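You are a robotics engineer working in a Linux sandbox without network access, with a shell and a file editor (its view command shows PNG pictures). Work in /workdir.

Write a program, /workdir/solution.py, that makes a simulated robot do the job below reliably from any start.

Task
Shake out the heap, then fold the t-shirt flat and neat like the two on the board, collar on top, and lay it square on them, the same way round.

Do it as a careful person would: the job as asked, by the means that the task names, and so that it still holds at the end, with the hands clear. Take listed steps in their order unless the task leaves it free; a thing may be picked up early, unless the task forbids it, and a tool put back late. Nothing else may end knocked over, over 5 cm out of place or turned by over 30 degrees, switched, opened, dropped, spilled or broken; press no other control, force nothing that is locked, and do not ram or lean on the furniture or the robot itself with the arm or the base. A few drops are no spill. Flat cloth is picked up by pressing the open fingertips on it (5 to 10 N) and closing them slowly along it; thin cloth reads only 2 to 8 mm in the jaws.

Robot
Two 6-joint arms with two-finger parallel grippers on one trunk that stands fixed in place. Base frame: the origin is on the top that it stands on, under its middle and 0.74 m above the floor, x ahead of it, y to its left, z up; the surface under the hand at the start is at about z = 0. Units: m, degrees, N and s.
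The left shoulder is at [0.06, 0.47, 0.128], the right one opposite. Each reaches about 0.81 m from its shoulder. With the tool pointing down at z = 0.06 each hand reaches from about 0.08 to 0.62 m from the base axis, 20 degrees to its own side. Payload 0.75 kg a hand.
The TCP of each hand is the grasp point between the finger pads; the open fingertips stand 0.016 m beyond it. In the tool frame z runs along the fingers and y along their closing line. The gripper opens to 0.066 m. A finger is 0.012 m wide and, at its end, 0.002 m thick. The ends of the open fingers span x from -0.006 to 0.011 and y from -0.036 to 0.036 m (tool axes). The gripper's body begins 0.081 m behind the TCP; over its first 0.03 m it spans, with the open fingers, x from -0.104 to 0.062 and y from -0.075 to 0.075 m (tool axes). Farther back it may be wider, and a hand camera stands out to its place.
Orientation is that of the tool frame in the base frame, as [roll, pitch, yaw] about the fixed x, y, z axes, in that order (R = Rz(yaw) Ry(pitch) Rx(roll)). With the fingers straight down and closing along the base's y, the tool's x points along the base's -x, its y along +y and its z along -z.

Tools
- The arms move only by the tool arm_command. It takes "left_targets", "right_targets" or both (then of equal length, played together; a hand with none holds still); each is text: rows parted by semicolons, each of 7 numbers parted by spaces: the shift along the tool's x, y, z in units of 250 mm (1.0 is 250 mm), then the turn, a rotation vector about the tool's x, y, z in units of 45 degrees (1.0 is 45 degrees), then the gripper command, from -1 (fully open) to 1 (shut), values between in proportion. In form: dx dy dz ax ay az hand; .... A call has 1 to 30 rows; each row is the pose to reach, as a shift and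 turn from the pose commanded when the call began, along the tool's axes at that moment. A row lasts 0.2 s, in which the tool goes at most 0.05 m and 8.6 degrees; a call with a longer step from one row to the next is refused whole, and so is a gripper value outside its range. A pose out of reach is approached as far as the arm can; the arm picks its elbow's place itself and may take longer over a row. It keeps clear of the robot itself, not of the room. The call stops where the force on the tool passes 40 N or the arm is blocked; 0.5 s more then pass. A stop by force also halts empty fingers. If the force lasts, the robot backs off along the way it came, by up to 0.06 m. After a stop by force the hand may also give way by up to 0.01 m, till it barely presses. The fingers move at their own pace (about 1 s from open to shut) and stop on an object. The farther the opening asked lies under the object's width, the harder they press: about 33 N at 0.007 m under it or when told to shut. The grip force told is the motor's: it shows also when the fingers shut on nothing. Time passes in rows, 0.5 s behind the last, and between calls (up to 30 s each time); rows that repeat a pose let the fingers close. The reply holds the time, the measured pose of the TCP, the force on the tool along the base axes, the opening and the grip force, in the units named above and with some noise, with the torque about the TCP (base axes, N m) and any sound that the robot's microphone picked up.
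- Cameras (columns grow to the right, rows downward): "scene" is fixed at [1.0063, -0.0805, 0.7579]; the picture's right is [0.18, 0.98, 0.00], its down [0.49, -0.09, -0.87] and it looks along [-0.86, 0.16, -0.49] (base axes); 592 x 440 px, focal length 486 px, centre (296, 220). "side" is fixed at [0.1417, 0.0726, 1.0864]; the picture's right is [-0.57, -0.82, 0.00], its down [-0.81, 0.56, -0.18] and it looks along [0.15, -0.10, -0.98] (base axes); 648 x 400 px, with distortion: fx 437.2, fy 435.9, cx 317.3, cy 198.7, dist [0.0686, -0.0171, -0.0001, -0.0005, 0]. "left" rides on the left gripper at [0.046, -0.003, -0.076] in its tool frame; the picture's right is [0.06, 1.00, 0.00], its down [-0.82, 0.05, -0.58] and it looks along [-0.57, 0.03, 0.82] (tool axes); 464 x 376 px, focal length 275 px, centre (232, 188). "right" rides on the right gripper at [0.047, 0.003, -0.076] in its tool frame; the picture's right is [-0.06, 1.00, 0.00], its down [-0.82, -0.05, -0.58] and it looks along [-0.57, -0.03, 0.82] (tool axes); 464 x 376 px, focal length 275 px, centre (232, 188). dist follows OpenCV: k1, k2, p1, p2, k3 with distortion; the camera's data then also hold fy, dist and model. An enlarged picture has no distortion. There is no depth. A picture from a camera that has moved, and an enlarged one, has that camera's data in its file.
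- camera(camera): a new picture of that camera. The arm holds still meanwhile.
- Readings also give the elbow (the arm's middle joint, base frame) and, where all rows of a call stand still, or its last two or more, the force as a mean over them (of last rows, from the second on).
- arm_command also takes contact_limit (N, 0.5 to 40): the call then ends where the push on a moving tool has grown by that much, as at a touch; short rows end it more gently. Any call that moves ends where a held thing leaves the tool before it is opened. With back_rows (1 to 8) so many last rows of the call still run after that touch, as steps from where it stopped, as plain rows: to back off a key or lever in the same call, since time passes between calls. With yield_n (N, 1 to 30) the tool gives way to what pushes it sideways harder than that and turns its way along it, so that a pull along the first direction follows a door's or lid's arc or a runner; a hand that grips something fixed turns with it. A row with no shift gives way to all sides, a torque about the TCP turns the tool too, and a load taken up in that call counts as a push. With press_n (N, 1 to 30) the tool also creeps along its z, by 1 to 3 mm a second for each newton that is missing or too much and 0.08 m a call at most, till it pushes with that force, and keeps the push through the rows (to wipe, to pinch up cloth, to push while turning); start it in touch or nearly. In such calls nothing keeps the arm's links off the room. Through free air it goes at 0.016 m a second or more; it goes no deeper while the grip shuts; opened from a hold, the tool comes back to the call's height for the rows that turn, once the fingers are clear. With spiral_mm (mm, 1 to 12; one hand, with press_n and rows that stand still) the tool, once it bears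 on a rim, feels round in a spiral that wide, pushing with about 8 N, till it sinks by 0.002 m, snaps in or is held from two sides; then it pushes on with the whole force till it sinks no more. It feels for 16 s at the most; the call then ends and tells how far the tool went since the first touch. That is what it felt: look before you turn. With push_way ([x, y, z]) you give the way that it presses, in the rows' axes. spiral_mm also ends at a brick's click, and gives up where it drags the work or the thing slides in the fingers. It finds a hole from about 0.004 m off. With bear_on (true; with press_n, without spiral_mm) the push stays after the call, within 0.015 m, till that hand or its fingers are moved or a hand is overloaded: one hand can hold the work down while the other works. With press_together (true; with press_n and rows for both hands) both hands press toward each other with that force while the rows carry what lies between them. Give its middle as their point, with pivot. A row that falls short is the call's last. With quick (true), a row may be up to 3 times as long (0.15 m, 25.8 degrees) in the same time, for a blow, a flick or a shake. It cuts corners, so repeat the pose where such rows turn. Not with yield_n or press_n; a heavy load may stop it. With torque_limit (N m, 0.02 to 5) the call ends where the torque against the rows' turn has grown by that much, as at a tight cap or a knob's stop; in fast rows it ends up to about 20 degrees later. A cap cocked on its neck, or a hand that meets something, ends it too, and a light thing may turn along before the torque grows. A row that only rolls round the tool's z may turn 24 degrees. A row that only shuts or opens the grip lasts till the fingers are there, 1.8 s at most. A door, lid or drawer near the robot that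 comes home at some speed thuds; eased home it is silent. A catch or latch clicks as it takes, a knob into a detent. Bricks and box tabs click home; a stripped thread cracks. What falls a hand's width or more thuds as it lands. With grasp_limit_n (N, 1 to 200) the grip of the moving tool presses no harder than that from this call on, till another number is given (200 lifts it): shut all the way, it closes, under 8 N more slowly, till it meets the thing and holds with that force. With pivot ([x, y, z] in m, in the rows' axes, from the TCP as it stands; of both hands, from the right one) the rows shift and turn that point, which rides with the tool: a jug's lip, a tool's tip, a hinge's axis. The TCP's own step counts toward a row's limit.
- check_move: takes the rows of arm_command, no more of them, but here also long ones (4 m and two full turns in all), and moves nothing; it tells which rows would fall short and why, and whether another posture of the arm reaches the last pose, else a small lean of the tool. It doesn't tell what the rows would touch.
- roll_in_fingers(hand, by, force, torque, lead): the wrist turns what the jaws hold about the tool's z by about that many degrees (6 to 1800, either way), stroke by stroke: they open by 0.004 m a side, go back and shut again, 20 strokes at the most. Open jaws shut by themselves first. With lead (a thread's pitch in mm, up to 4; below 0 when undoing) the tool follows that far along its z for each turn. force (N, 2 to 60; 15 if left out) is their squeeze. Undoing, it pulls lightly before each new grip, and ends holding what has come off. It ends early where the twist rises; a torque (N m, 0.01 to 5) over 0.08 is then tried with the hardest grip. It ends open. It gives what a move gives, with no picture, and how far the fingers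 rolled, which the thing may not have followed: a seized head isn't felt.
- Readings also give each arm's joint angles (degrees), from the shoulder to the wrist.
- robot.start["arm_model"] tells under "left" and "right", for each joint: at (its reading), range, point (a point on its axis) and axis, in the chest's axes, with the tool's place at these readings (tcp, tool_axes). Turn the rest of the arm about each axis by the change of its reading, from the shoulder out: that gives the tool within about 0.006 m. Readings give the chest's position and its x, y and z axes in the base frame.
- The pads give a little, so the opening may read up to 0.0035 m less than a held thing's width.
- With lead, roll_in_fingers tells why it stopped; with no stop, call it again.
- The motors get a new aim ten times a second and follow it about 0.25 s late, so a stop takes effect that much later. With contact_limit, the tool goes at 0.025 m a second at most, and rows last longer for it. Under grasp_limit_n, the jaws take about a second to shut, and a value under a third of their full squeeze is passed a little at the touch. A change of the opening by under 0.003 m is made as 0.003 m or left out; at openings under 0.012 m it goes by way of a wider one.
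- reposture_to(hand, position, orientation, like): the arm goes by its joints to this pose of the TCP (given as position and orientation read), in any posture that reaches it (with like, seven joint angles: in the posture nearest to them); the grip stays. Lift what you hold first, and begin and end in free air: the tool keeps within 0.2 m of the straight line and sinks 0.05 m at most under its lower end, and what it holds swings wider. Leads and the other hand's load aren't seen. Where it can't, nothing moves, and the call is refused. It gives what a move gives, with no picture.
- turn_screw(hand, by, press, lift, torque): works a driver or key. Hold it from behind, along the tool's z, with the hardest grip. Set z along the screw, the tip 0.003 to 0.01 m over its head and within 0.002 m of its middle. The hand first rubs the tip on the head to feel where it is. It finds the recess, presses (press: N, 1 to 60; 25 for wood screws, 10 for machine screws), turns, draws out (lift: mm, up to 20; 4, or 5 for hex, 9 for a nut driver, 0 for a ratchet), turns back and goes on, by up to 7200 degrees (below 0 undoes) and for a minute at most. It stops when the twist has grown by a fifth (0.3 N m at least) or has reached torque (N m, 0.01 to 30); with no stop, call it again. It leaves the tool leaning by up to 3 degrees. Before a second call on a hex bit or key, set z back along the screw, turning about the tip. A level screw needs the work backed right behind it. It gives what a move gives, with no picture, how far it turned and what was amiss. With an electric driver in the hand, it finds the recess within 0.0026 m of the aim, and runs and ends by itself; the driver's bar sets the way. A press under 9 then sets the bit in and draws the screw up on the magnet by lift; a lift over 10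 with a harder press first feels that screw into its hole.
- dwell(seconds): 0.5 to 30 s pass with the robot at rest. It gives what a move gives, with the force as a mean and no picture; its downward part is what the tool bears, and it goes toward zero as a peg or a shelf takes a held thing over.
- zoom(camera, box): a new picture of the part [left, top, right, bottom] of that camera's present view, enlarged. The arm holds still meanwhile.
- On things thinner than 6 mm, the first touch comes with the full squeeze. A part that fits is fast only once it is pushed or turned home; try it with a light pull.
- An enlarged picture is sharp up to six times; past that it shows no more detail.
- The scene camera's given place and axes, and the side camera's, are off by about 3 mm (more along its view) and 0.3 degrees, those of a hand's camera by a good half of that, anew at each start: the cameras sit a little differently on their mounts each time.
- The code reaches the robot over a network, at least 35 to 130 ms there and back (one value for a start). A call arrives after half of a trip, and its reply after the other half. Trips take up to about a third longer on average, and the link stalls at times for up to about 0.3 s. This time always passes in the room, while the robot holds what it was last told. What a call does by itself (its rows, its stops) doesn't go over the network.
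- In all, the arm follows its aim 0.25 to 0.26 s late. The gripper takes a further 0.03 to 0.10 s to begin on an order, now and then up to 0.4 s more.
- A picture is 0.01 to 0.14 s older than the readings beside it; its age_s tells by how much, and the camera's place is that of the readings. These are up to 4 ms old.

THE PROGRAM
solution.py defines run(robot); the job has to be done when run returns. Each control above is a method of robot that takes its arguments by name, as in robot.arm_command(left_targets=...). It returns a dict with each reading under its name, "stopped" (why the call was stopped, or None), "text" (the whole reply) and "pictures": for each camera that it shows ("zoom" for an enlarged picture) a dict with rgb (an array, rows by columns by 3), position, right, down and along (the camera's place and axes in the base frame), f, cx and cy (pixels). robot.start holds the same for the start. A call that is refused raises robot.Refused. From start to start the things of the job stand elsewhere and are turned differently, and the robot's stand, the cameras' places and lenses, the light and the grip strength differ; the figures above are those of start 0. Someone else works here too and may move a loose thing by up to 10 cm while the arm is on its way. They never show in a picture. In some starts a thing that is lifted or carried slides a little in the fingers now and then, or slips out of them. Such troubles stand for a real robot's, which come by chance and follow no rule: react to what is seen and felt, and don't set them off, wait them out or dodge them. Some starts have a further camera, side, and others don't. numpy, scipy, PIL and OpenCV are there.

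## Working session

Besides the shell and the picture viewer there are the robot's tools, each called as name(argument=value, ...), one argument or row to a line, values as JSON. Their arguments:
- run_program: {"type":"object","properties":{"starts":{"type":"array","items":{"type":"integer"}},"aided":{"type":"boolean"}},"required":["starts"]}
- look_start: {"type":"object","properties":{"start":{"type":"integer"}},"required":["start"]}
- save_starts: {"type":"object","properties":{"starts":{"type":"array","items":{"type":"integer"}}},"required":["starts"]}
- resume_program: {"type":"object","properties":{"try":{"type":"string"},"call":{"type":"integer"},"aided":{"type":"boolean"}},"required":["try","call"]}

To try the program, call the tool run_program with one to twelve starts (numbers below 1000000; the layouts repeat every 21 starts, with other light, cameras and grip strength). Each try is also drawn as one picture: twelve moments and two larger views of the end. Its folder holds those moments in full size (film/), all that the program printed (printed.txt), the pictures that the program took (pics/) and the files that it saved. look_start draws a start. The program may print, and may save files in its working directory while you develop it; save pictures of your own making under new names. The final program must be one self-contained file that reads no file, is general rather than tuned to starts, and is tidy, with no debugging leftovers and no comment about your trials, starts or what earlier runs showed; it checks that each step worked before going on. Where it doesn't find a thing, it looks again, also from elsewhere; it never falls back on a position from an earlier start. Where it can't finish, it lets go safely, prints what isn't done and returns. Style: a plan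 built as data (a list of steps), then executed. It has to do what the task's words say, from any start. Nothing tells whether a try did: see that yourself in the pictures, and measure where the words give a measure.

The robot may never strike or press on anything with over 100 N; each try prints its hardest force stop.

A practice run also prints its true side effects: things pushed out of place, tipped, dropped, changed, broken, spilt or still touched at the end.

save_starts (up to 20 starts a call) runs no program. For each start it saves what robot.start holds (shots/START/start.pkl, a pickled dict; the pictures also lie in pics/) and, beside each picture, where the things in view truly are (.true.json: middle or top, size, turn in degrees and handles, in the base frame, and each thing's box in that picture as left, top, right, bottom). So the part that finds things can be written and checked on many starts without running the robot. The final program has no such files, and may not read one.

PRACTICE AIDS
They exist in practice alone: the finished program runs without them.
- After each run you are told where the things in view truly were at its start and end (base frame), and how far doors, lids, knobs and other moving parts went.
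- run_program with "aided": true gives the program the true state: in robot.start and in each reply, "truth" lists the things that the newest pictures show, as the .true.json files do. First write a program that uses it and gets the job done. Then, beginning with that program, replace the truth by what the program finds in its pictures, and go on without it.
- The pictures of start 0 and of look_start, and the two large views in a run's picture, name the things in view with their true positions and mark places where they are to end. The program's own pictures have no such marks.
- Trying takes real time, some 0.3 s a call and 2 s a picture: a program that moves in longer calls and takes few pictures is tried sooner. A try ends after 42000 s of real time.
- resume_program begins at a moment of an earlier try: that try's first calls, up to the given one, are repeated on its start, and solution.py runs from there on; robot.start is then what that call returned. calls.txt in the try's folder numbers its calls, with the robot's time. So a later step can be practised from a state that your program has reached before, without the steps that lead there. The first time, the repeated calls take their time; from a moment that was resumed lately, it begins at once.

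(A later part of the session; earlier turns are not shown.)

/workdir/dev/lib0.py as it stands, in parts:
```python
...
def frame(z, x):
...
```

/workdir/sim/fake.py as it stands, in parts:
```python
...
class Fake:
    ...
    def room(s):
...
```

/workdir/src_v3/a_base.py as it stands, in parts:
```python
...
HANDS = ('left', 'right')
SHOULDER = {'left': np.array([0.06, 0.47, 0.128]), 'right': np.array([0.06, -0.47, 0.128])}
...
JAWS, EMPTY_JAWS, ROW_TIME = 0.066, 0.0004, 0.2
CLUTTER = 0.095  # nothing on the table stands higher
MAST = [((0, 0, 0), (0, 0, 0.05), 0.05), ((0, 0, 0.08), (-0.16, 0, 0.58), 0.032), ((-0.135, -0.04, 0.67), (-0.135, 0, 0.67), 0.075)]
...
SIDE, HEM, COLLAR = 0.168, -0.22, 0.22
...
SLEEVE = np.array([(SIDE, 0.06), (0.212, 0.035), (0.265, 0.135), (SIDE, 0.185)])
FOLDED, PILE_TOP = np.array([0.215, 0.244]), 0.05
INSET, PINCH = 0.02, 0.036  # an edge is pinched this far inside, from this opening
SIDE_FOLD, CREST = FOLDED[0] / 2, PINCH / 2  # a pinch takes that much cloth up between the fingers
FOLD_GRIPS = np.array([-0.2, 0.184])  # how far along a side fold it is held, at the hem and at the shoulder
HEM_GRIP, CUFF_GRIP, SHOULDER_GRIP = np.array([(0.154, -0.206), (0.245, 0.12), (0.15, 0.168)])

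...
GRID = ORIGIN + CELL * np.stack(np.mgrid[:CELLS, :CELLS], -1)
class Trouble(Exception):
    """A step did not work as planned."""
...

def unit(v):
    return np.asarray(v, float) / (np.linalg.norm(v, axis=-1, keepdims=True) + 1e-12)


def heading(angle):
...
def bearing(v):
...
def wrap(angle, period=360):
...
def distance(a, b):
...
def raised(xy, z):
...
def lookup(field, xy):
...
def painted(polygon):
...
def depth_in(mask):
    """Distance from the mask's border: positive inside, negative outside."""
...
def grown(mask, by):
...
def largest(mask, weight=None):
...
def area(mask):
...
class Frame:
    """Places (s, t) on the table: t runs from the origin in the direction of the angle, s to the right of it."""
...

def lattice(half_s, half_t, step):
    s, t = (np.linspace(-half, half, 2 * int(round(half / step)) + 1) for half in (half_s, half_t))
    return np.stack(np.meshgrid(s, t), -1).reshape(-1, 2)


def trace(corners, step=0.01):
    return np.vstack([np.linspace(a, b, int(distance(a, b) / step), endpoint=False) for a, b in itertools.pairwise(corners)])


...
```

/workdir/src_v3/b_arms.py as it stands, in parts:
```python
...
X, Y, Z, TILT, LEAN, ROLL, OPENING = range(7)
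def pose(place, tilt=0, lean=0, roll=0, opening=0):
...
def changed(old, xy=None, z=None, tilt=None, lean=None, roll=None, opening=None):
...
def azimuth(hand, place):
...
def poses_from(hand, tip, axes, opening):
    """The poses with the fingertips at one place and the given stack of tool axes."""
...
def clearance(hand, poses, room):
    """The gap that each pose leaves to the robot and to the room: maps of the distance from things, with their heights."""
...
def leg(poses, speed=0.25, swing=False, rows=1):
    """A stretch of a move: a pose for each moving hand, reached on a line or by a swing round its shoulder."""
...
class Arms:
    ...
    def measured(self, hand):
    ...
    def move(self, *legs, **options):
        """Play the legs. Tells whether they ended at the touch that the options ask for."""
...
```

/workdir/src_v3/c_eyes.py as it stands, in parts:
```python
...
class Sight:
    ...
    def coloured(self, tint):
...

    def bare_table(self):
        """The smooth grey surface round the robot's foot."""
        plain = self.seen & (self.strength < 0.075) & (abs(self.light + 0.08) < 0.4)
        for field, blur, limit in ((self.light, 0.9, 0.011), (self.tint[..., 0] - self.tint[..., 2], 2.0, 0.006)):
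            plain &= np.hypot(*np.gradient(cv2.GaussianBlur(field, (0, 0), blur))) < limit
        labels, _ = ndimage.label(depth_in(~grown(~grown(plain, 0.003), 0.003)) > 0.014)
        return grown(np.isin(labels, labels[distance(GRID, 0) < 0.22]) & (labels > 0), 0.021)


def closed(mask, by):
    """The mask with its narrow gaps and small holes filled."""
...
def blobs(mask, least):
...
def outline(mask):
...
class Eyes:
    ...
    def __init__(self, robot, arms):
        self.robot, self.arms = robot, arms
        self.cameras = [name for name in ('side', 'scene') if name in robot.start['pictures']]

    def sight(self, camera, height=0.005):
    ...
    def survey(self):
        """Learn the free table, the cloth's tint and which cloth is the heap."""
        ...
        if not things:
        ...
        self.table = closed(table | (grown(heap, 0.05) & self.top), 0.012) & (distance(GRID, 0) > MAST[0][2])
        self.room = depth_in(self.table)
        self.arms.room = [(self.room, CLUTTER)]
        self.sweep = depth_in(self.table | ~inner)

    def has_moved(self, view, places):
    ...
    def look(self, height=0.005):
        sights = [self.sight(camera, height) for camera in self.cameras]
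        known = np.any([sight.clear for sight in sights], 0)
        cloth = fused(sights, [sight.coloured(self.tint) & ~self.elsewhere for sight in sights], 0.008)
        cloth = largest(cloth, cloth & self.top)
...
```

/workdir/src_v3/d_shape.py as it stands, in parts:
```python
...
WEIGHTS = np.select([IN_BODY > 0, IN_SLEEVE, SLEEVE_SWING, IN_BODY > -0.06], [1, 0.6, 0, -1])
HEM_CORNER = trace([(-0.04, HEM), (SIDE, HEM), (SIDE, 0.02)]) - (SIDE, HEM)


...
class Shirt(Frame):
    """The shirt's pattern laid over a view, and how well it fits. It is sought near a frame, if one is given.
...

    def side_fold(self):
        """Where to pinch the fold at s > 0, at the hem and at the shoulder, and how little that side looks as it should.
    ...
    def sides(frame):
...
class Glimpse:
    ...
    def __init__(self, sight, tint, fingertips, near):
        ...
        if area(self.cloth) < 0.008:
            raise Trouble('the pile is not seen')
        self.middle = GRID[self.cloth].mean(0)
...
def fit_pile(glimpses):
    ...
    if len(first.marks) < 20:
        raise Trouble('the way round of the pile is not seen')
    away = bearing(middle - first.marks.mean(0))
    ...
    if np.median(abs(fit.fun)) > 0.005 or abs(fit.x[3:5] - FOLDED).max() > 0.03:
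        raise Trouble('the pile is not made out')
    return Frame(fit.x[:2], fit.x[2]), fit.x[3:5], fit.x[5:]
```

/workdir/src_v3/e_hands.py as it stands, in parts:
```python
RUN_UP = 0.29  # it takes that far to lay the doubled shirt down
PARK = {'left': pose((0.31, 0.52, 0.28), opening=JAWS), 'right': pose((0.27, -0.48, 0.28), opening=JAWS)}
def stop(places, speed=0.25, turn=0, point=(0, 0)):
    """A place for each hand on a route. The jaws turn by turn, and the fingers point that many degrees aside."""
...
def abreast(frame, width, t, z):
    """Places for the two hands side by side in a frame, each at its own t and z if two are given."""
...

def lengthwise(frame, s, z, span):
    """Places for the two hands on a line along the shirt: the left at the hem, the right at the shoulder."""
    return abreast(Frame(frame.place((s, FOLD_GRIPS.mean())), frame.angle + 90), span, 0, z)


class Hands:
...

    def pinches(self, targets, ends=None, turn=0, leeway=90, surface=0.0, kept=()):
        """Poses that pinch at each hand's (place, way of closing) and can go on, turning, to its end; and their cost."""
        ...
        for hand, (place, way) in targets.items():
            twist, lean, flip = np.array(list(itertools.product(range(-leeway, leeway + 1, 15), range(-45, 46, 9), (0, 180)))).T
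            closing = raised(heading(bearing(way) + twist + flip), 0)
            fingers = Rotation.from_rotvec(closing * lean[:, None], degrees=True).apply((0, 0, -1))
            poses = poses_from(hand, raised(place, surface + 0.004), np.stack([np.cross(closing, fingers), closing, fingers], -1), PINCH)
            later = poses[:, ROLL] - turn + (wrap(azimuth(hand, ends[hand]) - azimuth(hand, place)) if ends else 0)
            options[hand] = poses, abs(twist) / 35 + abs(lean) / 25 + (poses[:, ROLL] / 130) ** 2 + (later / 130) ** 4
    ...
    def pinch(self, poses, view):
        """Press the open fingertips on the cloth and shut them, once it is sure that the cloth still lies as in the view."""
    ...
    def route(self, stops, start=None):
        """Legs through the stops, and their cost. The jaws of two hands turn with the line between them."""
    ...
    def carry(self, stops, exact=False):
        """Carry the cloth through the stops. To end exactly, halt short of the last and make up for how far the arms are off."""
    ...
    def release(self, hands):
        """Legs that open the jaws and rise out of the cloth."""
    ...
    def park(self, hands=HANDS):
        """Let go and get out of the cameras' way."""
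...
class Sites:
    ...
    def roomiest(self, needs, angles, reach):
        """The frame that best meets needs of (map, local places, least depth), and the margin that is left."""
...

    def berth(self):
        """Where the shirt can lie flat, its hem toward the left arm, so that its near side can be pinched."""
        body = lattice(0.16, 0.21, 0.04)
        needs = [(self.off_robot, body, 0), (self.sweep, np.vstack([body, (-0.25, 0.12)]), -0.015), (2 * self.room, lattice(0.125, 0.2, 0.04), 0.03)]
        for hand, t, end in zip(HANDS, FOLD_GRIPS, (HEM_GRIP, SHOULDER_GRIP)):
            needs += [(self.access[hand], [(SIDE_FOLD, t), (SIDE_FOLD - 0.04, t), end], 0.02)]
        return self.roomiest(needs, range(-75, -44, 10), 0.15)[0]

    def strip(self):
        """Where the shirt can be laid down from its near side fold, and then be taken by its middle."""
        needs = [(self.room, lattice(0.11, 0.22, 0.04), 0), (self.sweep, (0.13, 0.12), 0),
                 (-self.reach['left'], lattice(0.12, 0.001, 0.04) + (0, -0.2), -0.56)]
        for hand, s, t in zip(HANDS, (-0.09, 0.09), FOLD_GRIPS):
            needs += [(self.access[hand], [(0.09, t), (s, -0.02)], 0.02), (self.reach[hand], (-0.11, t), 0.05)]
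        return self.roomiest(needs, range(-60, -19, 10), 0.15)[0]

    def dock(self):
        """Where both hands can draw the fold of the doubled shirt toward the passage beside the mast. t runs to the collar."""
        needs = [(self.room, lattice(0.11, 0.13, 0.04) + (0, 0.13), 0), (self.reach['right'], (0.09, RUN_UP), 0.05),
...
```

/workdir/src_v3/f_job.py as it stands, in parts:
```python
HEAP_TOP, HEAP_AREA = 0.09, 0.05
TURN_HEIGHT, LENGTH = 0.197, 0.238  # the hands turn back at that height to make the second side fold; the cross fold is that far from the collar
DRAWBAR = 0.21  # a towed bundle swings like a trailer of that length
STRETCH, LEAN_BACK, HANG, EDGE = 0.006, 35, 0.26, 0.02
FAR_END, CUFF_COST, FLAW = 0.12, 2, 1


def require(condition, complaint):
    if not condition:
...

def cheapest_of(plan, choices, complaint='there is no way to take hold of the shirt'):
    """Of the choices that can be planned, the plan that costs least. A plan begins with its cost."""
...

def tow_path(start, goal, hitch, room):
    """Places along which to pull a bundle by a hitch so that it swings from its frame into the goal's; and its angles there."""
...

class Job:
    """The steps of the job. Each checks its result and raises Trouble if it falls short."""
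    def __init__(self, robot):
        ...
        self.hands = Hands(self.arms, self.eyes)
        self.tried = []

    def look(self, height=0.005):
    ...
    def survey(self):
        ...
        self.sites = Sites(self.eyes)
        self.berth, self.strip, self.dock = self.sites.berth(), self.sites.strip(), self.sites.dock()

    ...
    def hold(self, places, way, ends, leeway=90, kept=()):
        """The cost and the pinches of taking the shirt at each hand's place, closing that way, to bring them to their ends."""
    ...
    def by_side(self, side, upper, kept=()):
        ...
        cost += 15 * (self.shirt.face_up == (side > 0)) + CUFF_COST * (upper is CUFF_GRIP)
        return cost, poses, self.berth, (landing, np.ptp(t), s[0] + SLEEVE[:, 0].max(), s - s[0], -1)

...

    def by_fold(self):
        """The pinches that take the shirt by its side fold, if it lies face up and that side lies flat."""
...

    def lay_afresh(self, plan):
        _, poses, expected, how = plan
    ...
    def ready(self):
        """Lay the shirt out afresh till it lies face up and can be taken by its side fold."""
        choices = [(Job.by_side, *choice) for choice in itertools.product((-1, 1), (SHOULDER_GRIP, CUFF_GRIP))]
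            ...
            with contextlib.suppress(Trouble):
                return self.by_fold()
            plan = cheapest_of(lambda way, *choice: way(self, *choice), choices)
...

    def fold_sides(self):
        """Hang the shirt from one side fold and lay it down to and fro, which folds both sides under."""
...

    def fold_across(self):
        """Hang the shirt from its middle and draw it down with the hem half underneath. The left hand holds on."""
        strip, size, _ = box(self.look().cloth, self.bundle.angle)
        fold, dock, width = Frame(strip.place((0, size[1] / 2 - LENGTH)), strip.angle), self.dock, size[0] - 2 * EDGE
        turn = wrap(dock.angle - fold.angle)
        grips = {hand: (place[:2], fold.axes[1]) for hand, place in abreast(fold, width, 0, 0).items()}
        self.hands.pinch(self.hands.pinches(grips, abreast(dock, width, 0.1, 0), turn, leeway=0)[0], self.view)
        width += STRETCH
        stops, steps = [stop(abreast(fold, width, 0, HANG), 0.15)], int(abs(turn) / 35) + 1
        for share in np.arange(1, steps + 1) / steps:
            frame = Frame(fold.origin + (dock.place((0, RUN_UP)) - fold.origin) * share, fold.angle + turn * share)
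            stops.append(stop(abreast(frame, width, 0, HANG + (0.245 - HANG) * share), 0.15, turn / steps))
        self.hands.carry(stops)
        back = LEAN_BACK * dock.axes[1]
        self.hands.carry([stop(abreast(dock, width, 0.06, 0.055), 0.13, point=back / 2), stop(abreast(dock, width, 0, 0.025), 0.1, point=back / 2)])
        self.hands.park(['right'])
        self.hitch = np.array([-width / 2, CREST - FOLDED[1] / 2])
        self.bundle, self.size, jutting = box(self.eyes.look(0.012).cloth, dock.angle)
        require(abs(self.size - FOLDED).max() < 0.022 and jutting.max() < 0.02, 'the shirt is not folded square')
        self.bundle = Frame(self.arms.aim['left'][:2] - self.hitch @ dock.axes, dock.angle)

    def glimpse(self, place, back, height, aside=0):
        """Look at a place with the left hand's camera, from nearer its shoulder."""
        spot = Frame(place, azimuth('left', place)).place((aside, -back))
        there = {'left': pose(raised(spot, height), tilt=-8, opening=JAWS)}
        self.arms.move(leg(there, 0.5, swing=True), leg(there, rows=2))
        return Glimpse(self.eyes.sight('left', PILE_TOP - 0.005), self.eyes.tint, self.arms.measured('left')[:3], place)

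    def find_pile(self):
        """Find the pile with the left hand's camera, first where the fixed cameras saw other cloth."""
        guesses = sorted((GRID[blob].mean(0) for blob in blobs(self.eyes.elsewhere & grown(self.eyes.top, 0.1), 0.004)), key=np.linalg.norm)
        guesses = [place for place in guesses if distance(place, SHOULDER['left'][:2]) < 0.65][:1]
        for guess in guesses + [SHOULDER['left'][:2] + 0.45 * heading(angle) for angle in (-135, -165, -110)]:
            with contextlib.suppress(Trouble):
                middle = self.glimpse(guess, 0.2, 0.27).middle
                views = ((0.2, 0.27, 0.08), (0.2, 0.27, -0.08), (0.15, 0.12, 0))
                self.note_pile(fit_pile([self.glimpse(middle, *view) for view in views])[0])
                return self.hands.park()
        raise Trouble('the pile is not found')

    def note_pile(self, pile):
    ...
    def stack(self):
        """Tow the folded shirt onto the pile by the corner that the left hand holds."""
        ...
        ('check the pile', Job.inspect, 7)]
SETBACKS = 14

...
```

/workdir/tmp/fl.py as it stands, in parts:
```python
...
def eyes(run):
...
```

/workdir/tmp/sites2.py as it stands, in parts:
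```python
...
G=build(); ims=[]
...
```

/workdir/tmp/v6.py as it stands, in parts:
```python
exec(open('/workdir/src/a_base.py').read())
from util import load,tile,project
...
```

```bash
cd /workdir; python - <<'E'
import re
def sub(f,a,b,n=1):
    s=open('src/'+f).read(); assert s.count(a)>=1,(f,a); open('src/'+f,'w').write(s.replace(a,b) if n==0 else s.replace(a,b,n))
# base
sub('a_base.py',"""FOLDED, PILE_TOP = np.array([0.215, 0.244]), 0.05
""","""FOLDED, BOARD, PILE_TOP, THICKNESS = np.array([0.215, 0.244]), np.array([0.24, 0.29]), 0.05, 0.025
""")
sub('a_base.py',"""SIDE_FOLD, CREST = FOLDED[0] / 2, PINCH / 2  # a pinch takes that much cloth up between the fingers
FOLD_GRIPS = np.array([-0.2, 0.184])  # how far along a side fold it is held, at the hem and at the shoulder
""","""SIDE_FOLD, LENGTH = FOLDED[0] / 2, 0.24  # the cross fold lies that far from the collar
FOLD_GRIPS = np.array([0.022, 0.18])  # a side fold is held that far from the cross fold
""")
sub('a_base.py',"""def lattice(half_s""","""BAY = Frame((0.015, 0.185), -5)  # beside the mast, where both hands reach the pile


def lattice(half_s""")
sub('a_base.py',"""def trace(corners, step=0.01):
    return np.vstack([np.linspace(a, b, int(distance(a, b) / step), endpoint=False) for a, b in itertools.pairwise(corners)])
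""","""def corners(frame, size):
    return frame.place(np.array([(-1, -1), (1, -1), (1, 1), (-1, 1)]) * size / 2)
""")
# eyes
sub('c_eyes.py',"""    def bare_table(self):""","""    def behind(self, pile, margin):
        \"\"\"The part of the map that the pile hides, with a margin round it.\"\"\"
        rays = np.vstack([raised(corners(pile, FOLDED + 2 * margin), z) for z in (0.01, PILE_TOP + THICKNESS)]) - self.eye
        places = self.eye[:2] + rays[:, :2] * ((self.height - self.eye[2]) / rays[:, 2:])
        return painted(cv2.convexHull(places.astype(np.float32))[:, 0])

    def bare_table(self):""")
sub('c_eyes.py',"""        self.robot, self.arms = robot, arms
""","""        self.robot, self.arms, self.pile = robot, arms, None
""")
sub('c_eyes.py',"""        self.room = depth_in(self.table)
        self.arms.room = [(self.room, CLUTTER)]
        self.sweep = depth_in(self.table | ~inner)
""","""        self.room, self.sweep = depth_in(self.table), depth_in(self.table | ~inner)
        self.arms.room = [(self.sweep, CLUTTER)]

    def note_pile(self, pile):
        self.pile = pile
        free = (self.arms.room[0][0] > 0) | (distance(GRID, pile.origin) < 0.27)
        self.arms.room = [(depth_in(free), CLUTTER), (depth_in(~painted(corners(pile, FOLDED))), PILE_TOP)]
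""")
sub('c_eyes.py',"""        known = np.any([sight.clear for sight in sights], 0)
""","""        for sight in sights if self.pile else ():
            sight.seen &= ~sight.behind(self.pile, 0.012)
            sight.clear &= sight.seen
        known = np.any([sight.clear for sight in sights], 0)
""")
# shape
s=open('src/d_shape.py').read()
s=s[:s.index("    def side_fold(self):")].rstrip('\n')+'''


def borders(view, frame, axis, lines):
    """Where the cloth begins and ends along one axis of the frame, on lines at those places on the other axis."""
    along = np.arange(-0.3, 0.3, 0.001)
    covered = lookup(view.cloth, frame.origin + along[:, None, None] * frame.axes[axis] + np.outer(lines, frame.axes[1 - axis]))
    return along[covered.argmax(0)], along[::-1][covered[::-1].argmax(0)]
'''
s=s.replace("HEM_CORNER = trace([(-0.04, HEM), (SIDE, HEM), (SIDE, 0.02)]) - (SIDE, HEM)\n","")
open('src/d_shape.py','w').write(s)
# hands
sub('e_hands.py',"""def lengthwise(frame, s, z, span):
    \"\"\"Places for the two hands on a line along the shirt: the left at the hem, the right at the shoulder.\"\"\"
    return abreast(Frame(frame.place((s, FOLD_GRIPS.mean())), frame.angle + 90), span, 0, z)
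""","""def lengthwise(frame, s, ts, z):
    \"\"\"Places for the two hands one behind the other in a frame, each at its own t.\"\"\"
    return {hand: raised(frame.place((s, t)), z) for hand, t in zip(HANDS, ts)}


def standing(hand, place, ways, leans, opening):
    \"\"\"Poses at a place for jaws that close along each of the ways, with the fingers pointing that many degrees to its left.\"\"\"
    closing = raised(heading(ways), 0)
    fingers = Rotation.from_rotvec(closing * np.asarray(leans)[:, None], degrees=True).apply((0, 0, -1))
    return poses_from(hand, place, np.stack([np.cross(closing, fingers), closing, fingers], -1), opening)
""")
sub('e_hands.py',"""surface=0.0, kept=()):""","""surface=0.0, kept=(), flips=(0, 180)):""")
sub('e_hands.py',"""range(-45, 46, 9), (0, 180)))).T
            closing = raised(heading(bearing(way) + twist + flip), 0)
            fingers = Rotation.from_rotvec(closing * lean[:, None], degrees=True).apply((0, 0, -1))
            poses = poses_from(hand, raised(place, surface + 0.004), np.stack([np.cross(closing, fingers), closing, fingers], -1), PINCH)
""","""range(-45, 46, 9), flips))).T
            poses = standing(hand, raised(place[:2], surface + 0.004), bearing(way) + twist + flip, lean, PINCH)
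""")
sub('e_hands.py',"RUN_UP = 0.29 ","RUN_UP = 0.27 ")
s=open('src/e_hands.py').read()
s=s[:s.index("    def berth(self):")]+'''    def berth(self):
        """Where the shirt can lie flat, its hem toward the left arm, so that both its sides can be pinched."""
        body = lattice(0.16, 0.21, 0.04)
        needs = [(self.off_robot, body, 0), (self.sweep, np.vstack([body, (0.25, 0.12)]), -0.015), (2 * self.room, lattice(0.14, 0.2, 0.04), 0.03)]
        for hand, s, end in zip(HANDS, (-0.14, 0.14), (HEM_GRIP, SHOULDER_GRIP)):
            needs += [(self.access[hand], [(s, COLLAR - LENGTH), end], 0.02)]
        return self.roomiest(needs, range(-75, -34, 10), 0.15)[0]

    def pocket(self):
        """Where the doubled shirt can be laid, clear of the bay. The origin is the middle of its fold."""
        off_bay = depth_in(~painted(corners(BAY, BOARD)))
        piece = np.vstack([lattice(SIDE, 0.1, 0.04) + (0, 0.1), (0.26, 0.15)])
        needs = [(off_bay, piece, 0.015), (self.off_robot, piece, 0), (self.sweep, np.vstack([piece, lattice(0.12, 0.01, 0.04) + (0, RUN_UP)]), -0.01),
                 (self.room, [(-0.04, 0), (-0.04, LENGTH)], 0), (self.reach['left'], (-0.145, RUN_UP), 0.08),
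                 (-self.reach['left'], (-0.145, 0), -0.52), (self.access['right'], (0.145, 0), 0)]
        needs += [(self.access[hand], (SIDE_FOLD, t), 0.02) for hand, t in zip(HANDS, FOLD_GRIPS)]
        return self.roomiest(needs, range(-90, -19, 10), 0.25)[0]
'''
open('src/e_hands.py','w').write(s)
E
git mv src/f_job.py src/g_job.py 2>/dev/null || mv src/f_job.py src/g_job.py
cat > src/f_board.py <<'E'
STEPS = np.arange(11) * 0.02  # how far a stroke has gone
DRAG_FORCE, DRAG_LAG, PUSH_LAG, PUSH_HEIGHT, PUSH_LEAN = 8, 0.02, 0.012, 0.022, 22


class Glimpse:
    """The pile as a camera shows it near where it is expected: the rays to its outline and the places of its print."""

    def __init__(self, sight, tint, expected, margin, fingertips=None):
        self.eye, self.pivot = sight.eye, fingertips
        searched = sight.seen & sight.behind(expected, margin)
        red = sight.coloured(tint) & searched
        self.cloth = largest(closed(red, 0.012), red)
        require(area(self.cloth) > 0.008, 'the pile is not seen')
        self.marks = GRID[(depth_in(self.cloth) > 0.008) & (sight.light > -0.45) & (sight.strength < 0.2)]
        edge = outline(self.cloth)[::2]
        hidden = ~(searched & sight.clear) if fingertips is None else ~searched | ((sight.light < -1.05) & (sight.strength < 0.25))
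        self.rays = raised(edge[~lookup(grown(hidden, 0.006), edge)], sight.height) - sight.eye

    def places(self, height, tilt=(0, 0, 0)):
        """Where the rays meet a level. A hand is turned by an unknown tilt about its fingertips."""
        eye, rays = self.eye, self.rays
        if self.pivot is not None:
            turn = Rotation.from_rotvec(tilt)
            eye, rays = self.pivot + turn.apply(eye - self.pivot), turn.apply(rays)
        return eye[:2] + rays[:, :2] * ((height - eye[2]) / rays[:, 2:])

    def rough_frame(self):
        """The print lies toward the hem."""
        require(len(self.marks) > 20, 'the way round of the pile is not seen')
        middle, _, angle = cv2.minAreaRect(GRID[self.cloth].astype(np.float32))
        away = bearing(middle - self.marks.mean(0))
        return Frame(middle, away + wrap(angle - away, 90))


def outside(glimpses, pile, top, size=FOLDED, tilt=(0, 0, 0)):
    """How far each ray passes outside the pile, along s and along t, at the level where it comes closest."""
    levels = [np.vstack([glimpse.places(height, tilt) for glimpse in glimpses]) for height in np.linspace(0.018, top - 0.01, 3)]
    off = abs(pile.local(levels)) - size / 2
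    return off[off.max(2).argmin(0), np.arange(off.shape[1])]


def fit_pile(glimpses, guess, top):
    """The pile's frame that agrees best with the glimpses."""
    def off(values):
        return outside(glimpses, Frame(values[:2], values[2]), top, values[3:5], values[5:])

    def misses(values):
        return np.r_[off(values).max(1), (values[3:5] - FOLDED).repeat(20) * 0.3, values[5:] * 0.1]

    require(glimpses, 'the pile is not seen')
    values = [*guess.origin, guess.angle, *FOLDED, 0, 0, 0]
    for loss in ('soft_l1', 'cauchy'):
        values = optimize.least_squares(misses, values, loss=loss, f_scale=0.003, x_scale=[1, 1, 300, 1, 1, 3, 3, 3]).x
    fitting = (abs(off(values)) < 0.006) & (off(values) < 0.006).all(1, keepdims=True)
    require(fitting.any(1).mean() > 0.5 and fitting.sum(0).min() > 20, 'the pile is not made out')
    return Frame(values[:2], values[2])


class Strokes:
    """The ways to move the board with one hand. A stroke takes a hitch some way, both in the board's own axes, and so
    moves the board along an arc; friction holds it back as if at the radius of gyration. Places are complex here: t - is."""

    def __init__(self, kinds, gyration):
        s, t, self.ways, self.sides = np.transpose(kinds)
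        self.hitches, way = t - 1j * s, np.exp(1j * np.radians(self.ways))
        rates = (self.hitches.conj() * way).imag / (gyration ** 2 + abs(self.hitches) ** 2)
        self.turns = rates[:, None] * STEPS
        self.shifts = (way - 1j * rates * self.hitches)[:, None] * STEPS * np.exp(0.5j * self.turns) * np.sinc(self.turns / 2 / np.pi)

    def frames(self, start, kind, steps):
        shifts = self.shifts[kind, :steps + 1]
        return [Frame(start.place((-shift.imag, shift.real)), start.angle + np.degrees(turn)) for shift, turn in zip(shifts, self.turns[kind])]

    def search(self, start, goal, discs):
        """The first strokes (kind, steps) of the best ways to the goal that keep the board off the discs (x, y, radius)."""
        places, angles, costs = np.array([complex(*start.origin)]), np.radians([start.angle]), np.zeros(1)
        firsts, found = None, []
        for _ in range(4):
            places = places[:, None, None] + np.exp(1j * angles)[:, None, None] * self.shifts
            angles = angles[:, None, None] + self.turns
            facing = np.exp(1j * angles)
            hand = places + facing * self.hitches[:, None]
            lack = np.maximum(abs(abs(hand - complex(*SHOULDER['left'][:2])) - 0.38) - 0.18, 0) + np.maximum(0.125 - abs(hand + 0.03), 0)
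            for x, y, radius in discs:
                local = (complex(x, y) - places) / facing
                gap = np.hypot(np.maximum(abs(local.real) - BOARD[1] / 2, 0), np.maximum(abs(local.imag) - BOARD[0] / 2, 0))
                lack += np.maximum(radius - gap, 0)
            costs = (costs[:, None, None] + 0.02 + 0.1 * STEPS + 2 * lack.cumsum(2) + (STEPS == 0)).ravel()
            places, angles = places.ravel(), angles.ravel()
            left = np.hypot(abs(places - complex(*goal.origin)), 0.12 * wrap(angles - np.radians(goal.angle), 2 * np.pi))
            best = np.argsort(costs + left)[:8000]
            cells = np.rint(np.column_stack([places[best].real, places[best].imag, 0.25 * angles[best]]) / 0.015)
            best = best[np.sort(np.unique(cells, axis=0, return_index=True)[1])[:150]]
            firsts = best if firsts is None else firsts[best // self.turns.size]
            places, angles, costs = places[best], angles[best], costs[best]
            found += zip(costs + 3 * left[best], firsts)
        return [divmod(first, len(STEPS)) for first in dict.fromkeys(first for _, first in sorted(found))]


DRAGS = Strokes([(s, t, way, np.nan) for s, t in lattice(0.075, 0.09, 0.08) for way in range(0, 360, 15)], 0.155)
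PUSHES = Strokes([(*(-FOLDED / 2 * inward + along * inward[::-1]), side + slant, side)
                  for side, inward in zip((-90, 0, 90, 180), np.array([(1, 0), (0, 1), (-1, 0), (0, -1)]))
                  for along in (-0.06, -0.03, 0, 0.03, 0.06) for slant in (-20, -10, 0, 10, 20)], 0.08)


class Board:
    """Finds the board with the pile, and slides it about with the left hand. Only that hand reaches it where it belongs."""

    def __init__(self, arms, eyes, hands):
        self.arms, self.eyes, self.hands = arms, eyes, hands
        self.home, self.top = None, PILE_TOP

    def glimpse(self, expected, margin, back, height, aside=0):
        """Look at a place with the left hand's camera, from nearer its shoulder."""
        back = min(back, distance(expected.origin, SHOULDER['left'][:2]) - 0.21)
        spot = Frame(expected.origin, azimuth('left', expected.origin)).place((aside, -back))
        tilt = max(bearing((height + 0.045, back + 0.046)) - 47, -22)
        there = {'left': pose(raised(spot, height), tilt=tilt, opening=JAWS)}
        self.arms.move(*self.hands.release(['left']), leg(there, 0.5, swing=True), leg(there, rows=2))
        return Glimpse(self.eyes.sight('left', PILE_TOP - 0.005), self.eyes.tint, expected, margin, self.arms.measured('left')[:3])

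    def from_afar(self, expected, margin):
        """The glimpses of the fixed cameras."""
        self.hands.park()
        glimpses = []
        for camera in self.eyes.cameras:
            with contextlib.suppress(Trouble):
                glimpses.append(Glimpse(self.eyes.sight(camera, PILE_TOP - 0.005), self.eyes.tint, expected, margin))
        return glimpses

    def locate(self, expected, margin=0.05):
        """Find the pile near where it is expected: with the fixed cameras if it is beside the mast, else with the hand's."""
        if expected.origin[0] > -0.14:
            with contextlib.suppress(Trouble):
                return self.eyes.note_pile(fit_pile(self.from_afar(expected, margin), expected, self.top))
        glimpses = [self.glimpse(expected, margin + 0.03, *view) for view in ((0.2, 0.27, 0.08), (0.2, 0.27, -0.08), (0.15, 0.14, 0))]
        self.eyes.note_pile(fit_pile(glimpses, expected, self.top))

    def find(self):
        """Find the pile afresh: first where it was, or where the fixed cameras saw other cloth, then all round behind the mast."""
        seen = sorted((GRID[blob].mean(0) for blob in blobs(self.eyes.elsewhere & grown(self.eyes.top, 0.1), 0.004)), key=np.linalg.norm)
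        guesses = [place for place in seen if distance(place, SHOULDER['left'][:2]) < 0.65][:1]
        guesses += [SHOULDER['left'][:2] + 0.45 * heading(angle) for angle in (-135, -165, -110)]
        for guess in ([self.eyes.pile.origin] if self.eyes.pile else []) + guesses:
            with contextlib.suppress(Trouble):
                middle = GRID[self.glimpse(Frame(guess, 0), 0.15, 0.2, 0.27).cloth].mean(0)
                return self.locate(self.glimpse(Frame(middle, 0), 0.12, 0.2, 0.27).rough_frame())
        raise Trouble('the pile is not found')

    def handling(self, strokes, kind, frames):
        """The hand's poses for a stroke. It drags by pressing on the pile's top, and pushes with both fingers against its side."""
        hitch, way, side = strokes.hitches[kind], strokes.ways[kind], strokes.sides[kind]
        angles = np.array([frame.angle for frame in frames])
        places = np.array([frame.place((-hitch.imag, hitch.real)) for frame in frames])
        if strokes is DRAGS:
            grips, height, opening, lead, lag = itertools.product(range(0, 360, 45), (0, -15, 15)), PILE_TOP + 0.006, PINCH, 0, DRAG_LAG
        else:
            grips = [(side - 90 * sign, (PUSH_LEAN + more) * sign) for sign in (1, -1) for more in (0, 10, -8)]
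            height, opening, lead, lag = PUSH_HEIGHT, JAWS, 0.035, PUSH_LAG
        places = np.vstack([places[0] - lead * heading(angles[0] + way), places, places[-1] + lag * heading(angles[-1] + way)])
        ways, leans = np.transpose(list(grips))
        poses = np.stack([standing('left', raised(place, height), angle + ways, leans, opening)
                          for place, angle in zip(places, np.pad(angles, 1, 'edge'))], 1)
        gaps = clearance('left', poses.reshape(-1, 7), []).reshape(len(poses), -1).min(1)
        best = np.argmin(60 * np.maximum(0.025 - gaps, 0) + abs(leans - leans[0]) % (2 * PUSH_LEAN) / 25 + (poses[:, :, ROLL] ** 2).max(1) / 130 ** 2)
        require(gaps[best] > 0.004, 'the hand has no room')
        return poses[best]

    def stroke(self, strokes, poses):
        above, near = ({'left': changed(poses[0], z=poses[0, Z] + height)} for height in (0.13, 0.03))
        self.arms.move(leg(above, 0.6, swing=True), leg(near, 0.3))
        poses[:, :3] += self.arms.aim['left'][:3] - self.arms.measured('left')[:3]
        options = {'press_n': DRAG_FORCE} if strokes is DRAGS else {}
        self.arms.move(leg({'left': poses[0]}, 0.1), leg({'left': poses[0]}, rows=4 if options else 1), **options)
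        poses[:, Z] = self.arms.aim['left'][Z]
        self.arms.move(*(leg({'left': p}, 0.1) for p in poses[1:]), leg({'left': poses[-1]}), **options)
        self.arms.move(*self.hands.release(['left']))

    def is_at(self, goal, shift, turn):
        return distance(self.eyes.pile.origin, goal.origin) < shift and abs(wrap(self.eyes.pile.angle - goal.angle)) < turn

    def bring(self, goal, strokes, shift, turn, cloth=()):
        """Slide the board till it is that near the goal, looking after each stroke. It keeps off the robot and the cloth."""
        discs = [(0, 0, MAST[0][2] + 0.008), (*SHOULDER['left'][:2], 0.118)] + [(*place, 0.008) for place in cloth]
        for _ in range(9):
            if self.is_at(goal, shift, turn):
                return
            for kind, steps in strokes.search(self.eyes.pile, goal, discs)[:30]:
                frames = strokes.frames(self.eyes.pile, kind, steps)
                with contextlib.suppress(Trouble):
                    poses = self.handling(strokes, kind, frames)
                    break
            else:
                raise Trouble('there is no way to move the board')
            self.stroke(strokes, poses)
            self.locate(frames[-1])
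        require(self.is_at(goal, shift, turn), 'the board does not get to its place')
E
python - <<'E'
s=open('/workdir/src/g_job.py').read()
req=s[s.index('def require('):s.index('def cheapest_of')]
s=s.replace(req,'')
a=open('/workdir/src/a_base.py').read().replace('def unit(v):',req+'def unit(v):',1); open('/workdir/src/a_base.py','w').write(a)
s=s[s.index('def cheapest_of'):]
s='''HEAP_TOP, HEAP_AREA = 0.09, 0.05
TURN_HEIGHT, END_S, END_Z = 0.21, 0.095, 0.025  # the hands turn back at that height over the pile, and end there
STRETCH, LEAN_BACK, HANG, END_LEAN = 0.006, 18, 0.26, 10
FAR_END, CUFF_COST, SIDE_DROP = 0.14, 2, 0.01


'''+s
s=s[:s.index('def tow_path')]+s[s.index('class Job:'):]
s=s.replace("""        self.tried = []
""","""        self.board = Board(self.arms, self.eyes, self.hands)
        self.tried = []
""")
s=s.replace("self.berth, self.strip, self.dock = self.sites.berth(), self.sites.strip(), self.sites.dock()","self.berth, self.pocket = self.sites.berth(), self.sites.pocket()")
s=s.replace("(landing, np.ptp(t), s[0] + SLEEVE[:, 0].max(), s - s[0], -1)","(landing, np.ptp(t), s[0] + SIDE + SIDE_DROP, s - s[0], -1)")
s=s[:s.index('    def by_fold(self):')]+'''    def by_middle(self):
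        """The line of the cross fold and the pinches at its ends, if the shirt lies flat and face up."""
        def plan(*insets):
            places = {hand: shirt.place((s, t)) for hand, s in zip(HANDS, (far + insets[0], near - insets[1]))}
            cost, poses = self.hold(places, shirt.axes[1], abreast(self.pocket, 2 * SIDE, 0, 0), 0)
            return cost + 40 * sum(insets), Frame(shirt.place((0, t)), shirt.angle), poses

        shirt = self.shirt
        require(shirt.face_up, 'the shirt lies face down')
        hem, top = borders(self.view, shirt, 1, (-0.07, 0.07))
        t = (hem + top).mean() / 2 + COLLAR - LENGTH
        far, near = np.median(borders(self.view, shirt, 0, t - np.arange(0.02, 0.08, 0.01)), 1).clip(-SIDE, SIDE)
        require(min(top - hem) > 0.41 and near - far > 0.305 and shirt.lacking < 0.06, 'the shirt does not lie flat')
        return cheapest_of(plan, itertools.product((0.022, 0.036, 0.05), repeat=2))[1:]

'''+s[s.index('    def lay_afresh'):]
s=s.replace("can be taken by its side fold","can be taken by its middle").replace("return self.by_fold()","return self.by_middle()")
s=s[:s.index('    def fold_sides(self):')]+'''    def fold_across(self):
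        """Hang the shirt from its middle and draw it down with the hem half underneath."""
        def across(frame, t, z):
            return abreast(Frame(frame.place((grips.mean(), 0)), frame.angle), np.ptp(grips) + STRETCH, t, z)

        fold, poses = self.ready()
        self.hands.pinch(poses, self.view)
        grips, back = fold.local([poses[hand][:2] for hand in HANDS])[:, 0], LEAN_BACK * self.pocket.axes[1]
        self.hands.carry([stop(across(fold, 0, HANG), 0.2), stop(across(self.pocket, RUN_UP, HANG), 0.2, wrap(self.pocket.angle - fold.angle))])
        self.hands.carry([stop(across(self.pocket, RUN_UP, 0.235), 0.15), stop(across(self.pocket, 0.05, 0.05), 0.15, point=back),
                          stop(across(self.pocket, 0, 0.025), 0.1, point=back)], exact=True)
        self.piece = self.pocket
        self.measure_piece()

    def measure_piece(self):
        """Find the doubled shirt: the frame at the middle of its fold, and its length."""
        view, piece = self.look(0.008), self.piece
        shirt = Shirt(view, Frame(piece.place((0, LENGTH - COLLAR)), piece.angle), piece.local(GRID)[..., 1] < 0.02)
        lines = np.arange(-0.06, 0.121, 0.01)
        slope, fold = np.polyfit(lines, borders(view, shirt, 1, lines)[0], 1)
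        self.length = borders(view, shirt, 1, (-0.06, 0.06))[1].mean() - fold
        self.piece = Frame(shirt.place((0, fold)), shirt.angle + np.degrees(slope) / 2)
        require(shirt.face_up and shirt.lacking < 0.12 and shirt.stray < 0.04, 'the shirt is not doubled flat')
        require(abs(self.length - FOLDED[1]) < 0.02 and abs(slope) < 0.12, 'the shirt is not doubled square')

    def fetch(self):
        """Bring the board to where both hands reach it."""
        self.board.find()
        self.board.home = self.board.home or self.eyes.pile
        edge = outline(self.view.cloth)[::10]
        self.board.bring(BAY, DRAGS, 0.018, 8, edge[distance(edge, BAY.origin) < 0.22])

    def fold_sides(self):
        """Hang the doubled shirt from one side fold and lay it to and fro on the pile, which folds both sides under."""
        def over(s, z):
            return lengthwise(pile, s, FOLD_GRIPS - self.length / 2 + (-STRETCH / 4, STRETCH / 4), PILE_TOP + z)

        def plan(*signs):
            targets = {hand: (place, sign * piece.axes[0]) for (hand, place), sign in zip(grips.items(), signs)}
            poses, cost = self.hands.pinches(targets, leeway=0, flips=[0])
            return cost + self.hands.route(lift + forth + back, poses)[1], poses

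        self.measure_piece()
        piece, pile = self.piece, self.eyes.pile
        grips, lean = lengthwise(piece, SIDE_FOLD, FOLD_GRIPS, 0), -END_LEAN * pile.axes[0]
        lift = [stop(lengthwise(piece, 0.07, FOLD_GRIPS, 0.2), 0.25), stop(lengthwise(piece, 0.05, FOLD_GRIPS, 0.46), 0.25),
                stop(over(0.08, 0.42), 0.2, wrap(pile.angle - piece.angle))]
        forth = [stop(over(0.08, 0.375), 0.15), stop(over(-SIDE_FOLD, TURN_HEIGHT), 0.15)]
        back = [stop(over(-0.02, 0.14), 0.15, point=lean), stop(over(END_S, END_Z), 0.15, point=lean)]
        self.hands.pinch(cheapest_of(plan, itertools.product((1, -1), repeat=2))[1], self.view)
        self.hands.carry(lift)
        self.board.top = PILE_TOP + THICKNESS
        self.hands.carry(forth, exact=True)
        self.hands.carry(back, exact=True)
        self.inspect()

    def inspect(self):
        """See that the shirt lies on the pile with nothing sticking out."""
        glimpses = self.board.from_afar(self.eyes.pile, 0.1)
        self.jutting = outside(glimpses, self.eyes.pile, self.board.top).max(1)

    def put_back(self):
        self.board.bring(self.board.home, PUSHES, 0.025, 15)


# The steps: what each does, how, and the step to go back to if it goes wrong.
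PLAN = [('look the table over', Job.survey, 0),
        ('shake out the heap', Job.shake_out, 1),
        ('spread the shirt', Job.spread, 1),
        ('fold the shirt across', Job.fold_across, 1),
        ('fetch the board', Job.fetch, 4),
        ('fold the sides under on the pile', Job.fold_sides, 6),
        ('put the board back', Job.put_back, 6)]
'''+s[s.index('SETBACKS = 14'):]
open('/workdir/src/g_job.py','w').write(s)
E
cat tmp/sites2.py tmp/reh.py | cut -c1-260
```

```text
import sys,pickle,time; sys.path[:0]=['/workdir/sim']
from h import build,tile
import numpy as np,cv2
from util import ortho
G=build(); ims=[]
class Rob:
    def __init__(s,n): s.start=pickle.load(open(f"/workdir/shots/{n}/start.pkl",'rb'))
    def camera(s,camera): return s.start
for n in map(int,sys.argv[1:]):
    r=Rob(n); e=G['Eyes'](r,G['Arms'](r)); e.survey(); S=G['Sites'](e); px=300; w=.9; c=(.13,.08)
    o=lambda k:ortho(r.start['pictures'][k],c[0]-w/2,c[0]+w/2,c[1]-w/2,c[1]+w/2,w/px,0)[:px,:px]
    a=o('side'); im=np.where(a.sum(2,keepdims=True)>0,a,o('scene')).copy(); P=lambda p:(np.array([c[1]-p[...,1],c[0]-p[...,0]]).T*px/w+px/2).astype('i4')
    cv2.polylines(im,[P(G['outline'](e.table))],True,(255,255,0),1)
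    R=np.array([(-1,-1),(1,-1),(1,1),(-1,1)])
    cv2.polylines(im,[P(S.strip().place(R*(.1075,.22)))],True,(0,255,0),1)
    cv2.polylines(im,[P(S.dock().place(R*(.1075,.12)+(0,.12)))],True,(0,0,255),1)
    f=S.berth()
    for sg in(-1,1): cv2.polylines(im,[P(f.place(G[k]*(sg,1))) for k in('BODY','SLEEVE')],False,(255,0,0),1)
    cv2.putText(im,str(n),(2,14),0,.5,(255,255,0),1); ims.append(im)
cv2.imwrite('/workdir/tmp/o.png',tile(ims,5)[...,::-1])
"""rehearse all motions of fold stage without cloth"""
import sys,pickle,time,traceback,os; os.environ['OPENBLAS_NUM_THREADS']='1'; sys.path[:0]=['/workdir/sim']
from h import build
import numpy as np
PILES=[(-.30,.14,29),(-.215,.145,53),(-.22,.17,58),(-.24,.16,37),(-.34,.15,41),(-.27,.21,50),(-.27,.16,28),(-.33,.2,38),(-.27,.086,50),(-.3,.17,56),(-.3,.2,20),(-.3,.16,24),(-.28,.235,25),(-.29,.07,57),(-.24,.157,53),(-.2,.1,50),(-.27,.22,73),(-.34,.19,55),(-.
class Rob:
    def __init__(s,n): s.start=pickle.load(open(f"/workdir/shots/{n}/start.pkl",'rb'))
    def camera(s,camera): return s.start
def one(n):
    G=build(); out=[]; globals().update({k:G[k] for k in('Frame','HANDS','Trouble')})
    job=G['Job'](Rob(n)); A=job.arms; job.hands.park=lambda *a:0; job.survey(); del job.hands.park; S=job.sites; worst=[9,'']; room0=A.room; rows_n=[0]
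    def send(rows,options):
        allr={h:rows.get(h,np.tile(A.aim[h],(len(next(iter(rows.values()))),1))) for h in HANDS}; rows_n[0]+=len(allr['left'])+1.5
        for nm,g in [(h,G['clearance'](h,rows[h],A.room)) for h in rows]+[('gap',G['gap_between'](allr))]:
            if g.min()<worst[0]: p=allr.get(nm,allr['left'])[g.argmin()]; worst[:]=g.min(),f"{nm[0]}:{[f.name for f in traceback.extract_stack()[-4:-2]]}{p[:3].round(2)}{p[3:6].round().astype(int)}".replace("'",'')
        for h,p in rows.items(): A.aim[h]=p[-1].copy()
    A.send=send; A.measured=lambda h:A.aim[h]; A.holds=lambda h:A.aim[h][6]==0; job.eyes.has_moved=lambda *a:False; job.eyes.look=lambda *a:type('V',(),{'cloth':0})
    job.view=None; ch=job.hands.cheapest; why=['']
    def ch2(o):
        try: return ch(o)
        except Trouble:
            why[0]=' '.join(f"{h[0]}{p[0,:3].round(2)} {G['clearance'](h,p,A.room).max()*1000:.0f}/{G['clearance'](h,p,[]).max()*1000:.0f} r{abs(p[:,5]).min():.0f}" for h,(p,c) in o.items()); raise
    job.hands.cheapest=ch2
    for tail in(-1,1):
        stage='berth'; worst[:]=9,''; A.room=room0; rows_n[0]=0
        try:
            job.hands.park(); f=job.berth
            class Sh(Frame):
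                face_up=True
                def side_fold(s): return s.place([(.1075,-.2),(.1075,.184)]),np.zeros(1)
                def grip(s,side,g,i): return s.place(g*(side,1))
            job.shirt=Sh(f.origin,f.angle); c,poses,_,how=job.by_side(1,G['CUFF_GRIP' if tail>0 else 'SHOULDER_GRIP']); job.hands.pinch(poses,None)
            ho=job.hands.hoist; job.hands.hoist=lambda p:(out.append(f"s{f.local(p['right'][:2])[0]:.2f}"),ho(p)); job.lay(*how); del job.hands.hoist; job.hands.park(); job.shirt=Sh(f.place((-.05,0)),f.angle)
            stage='zpinch'; poses=job.by_fold(); job.ready=lambda:poses; st=job.strip; G['box']=lambda m,a:(st,np.array([.215,.44]) if abs(a-st.angle)<.01 else np.array([.215,.244]),np.zeros(2))
            stage='z'; job.fold_sides(); x,y,a=PILES[n%21]; job.note_pile(Frame((x,y),a))
            stage='across'; job.fold_across(); stage='stack'; p,an=G['tow_path'](job.bundle,job.pile,job.hitch,S.off_robot/4); job.stack(); job.hands.park()
            out.append(f'ok {worst[0]*1000:.0f}'+(worst[1] if worst[0]<0 else '')+f' a{an[-1]-a:.0f} {rows_n[0]*.2:.0f}s')
        except Trouble as e: w='/'.join([f.name for f in traceback.extract_tb(e.__traceback__)][1:4]); out.append(f'FAIL {stage} {str(e)[-9:]} {w} {why[0]}')
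    return f'{n} '+' | '.join(out)
if __name__=='__main__':
    from multiprocessing import Pool
    with Pool(2) as p: print('\n'.join(p.map(one,[int(a) for a in sys.argv[1:]] or range(21),1)))
```

```bash
cd /workdir/tmp; python - <<'E'
s=open('sites2.py').read()
a=s.index("    cv2.polylines(im,[P(S.strip()"); b=s.index("    f=S.berth()")
s=s[:a]+"""    cv2.polylines(im,[P(G['corners'](G['BAY'],G['BOARD']))],True,(0,255,0),1); k=S.pocket(); print(n,k.origin.round(2),k.angle,end=' | ')
    for sg in(-1,1): cv2.polylines(im,[P(k.place(np.array([(0,0),(.168,0),(.168,.08),(.212,.055),(.265,.155),(.168,.205),(.054,.24),(0,.22)])*(sg,1)))],False,(0,0,255),1)
"""+s[b:]
s=s.replace("    f=S.berth()\n","    f=S.berth(); print(f.origin.round(2),f.angle)\n")
open('sites2.py','w').write(s)
E
python sites2.py 0 1 2 3 4 6 8 9 10 12 13 15 18 19 20
```

```text
0 [0.23 0.14] -17 | [0.24 0.1 ] -45
1 [0.23 0.14] -17 | [0.27 0.08] -55
2 [0.23 0.12] -14 | [0.26 0.06] -52
3 [0.24 0.13] -17 | [0.27 0.07] -59
4 [0.26 0.16] -27 | [0.24 0.1 ] -52
6 [0.25 0.13] -23 | [0.27 0.07] -59
8 [0.23 0.14] -17 | [0.24 0.1 ] -49
9 [0.24 0.18] -23 | [0.23 0.12] -52
10 [0.31 0.25] -43 | [0.21 0.14] -55
12 [0.31 0.25] -43 | [0.2  0.15] -61
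13 [0.28 0.16] -30 | [0.24 0.1 ] -55
15 [0.25 0.1 ] -17 | [0.28 0.04] -61
18 [0.31 0.25] -43 | [0.23 0.16] -52
19 [0.31 0.23] -43 | [0.2  0.13] -61
20 [0.3 0.2] -37 | [0.22 0.13] -52
```

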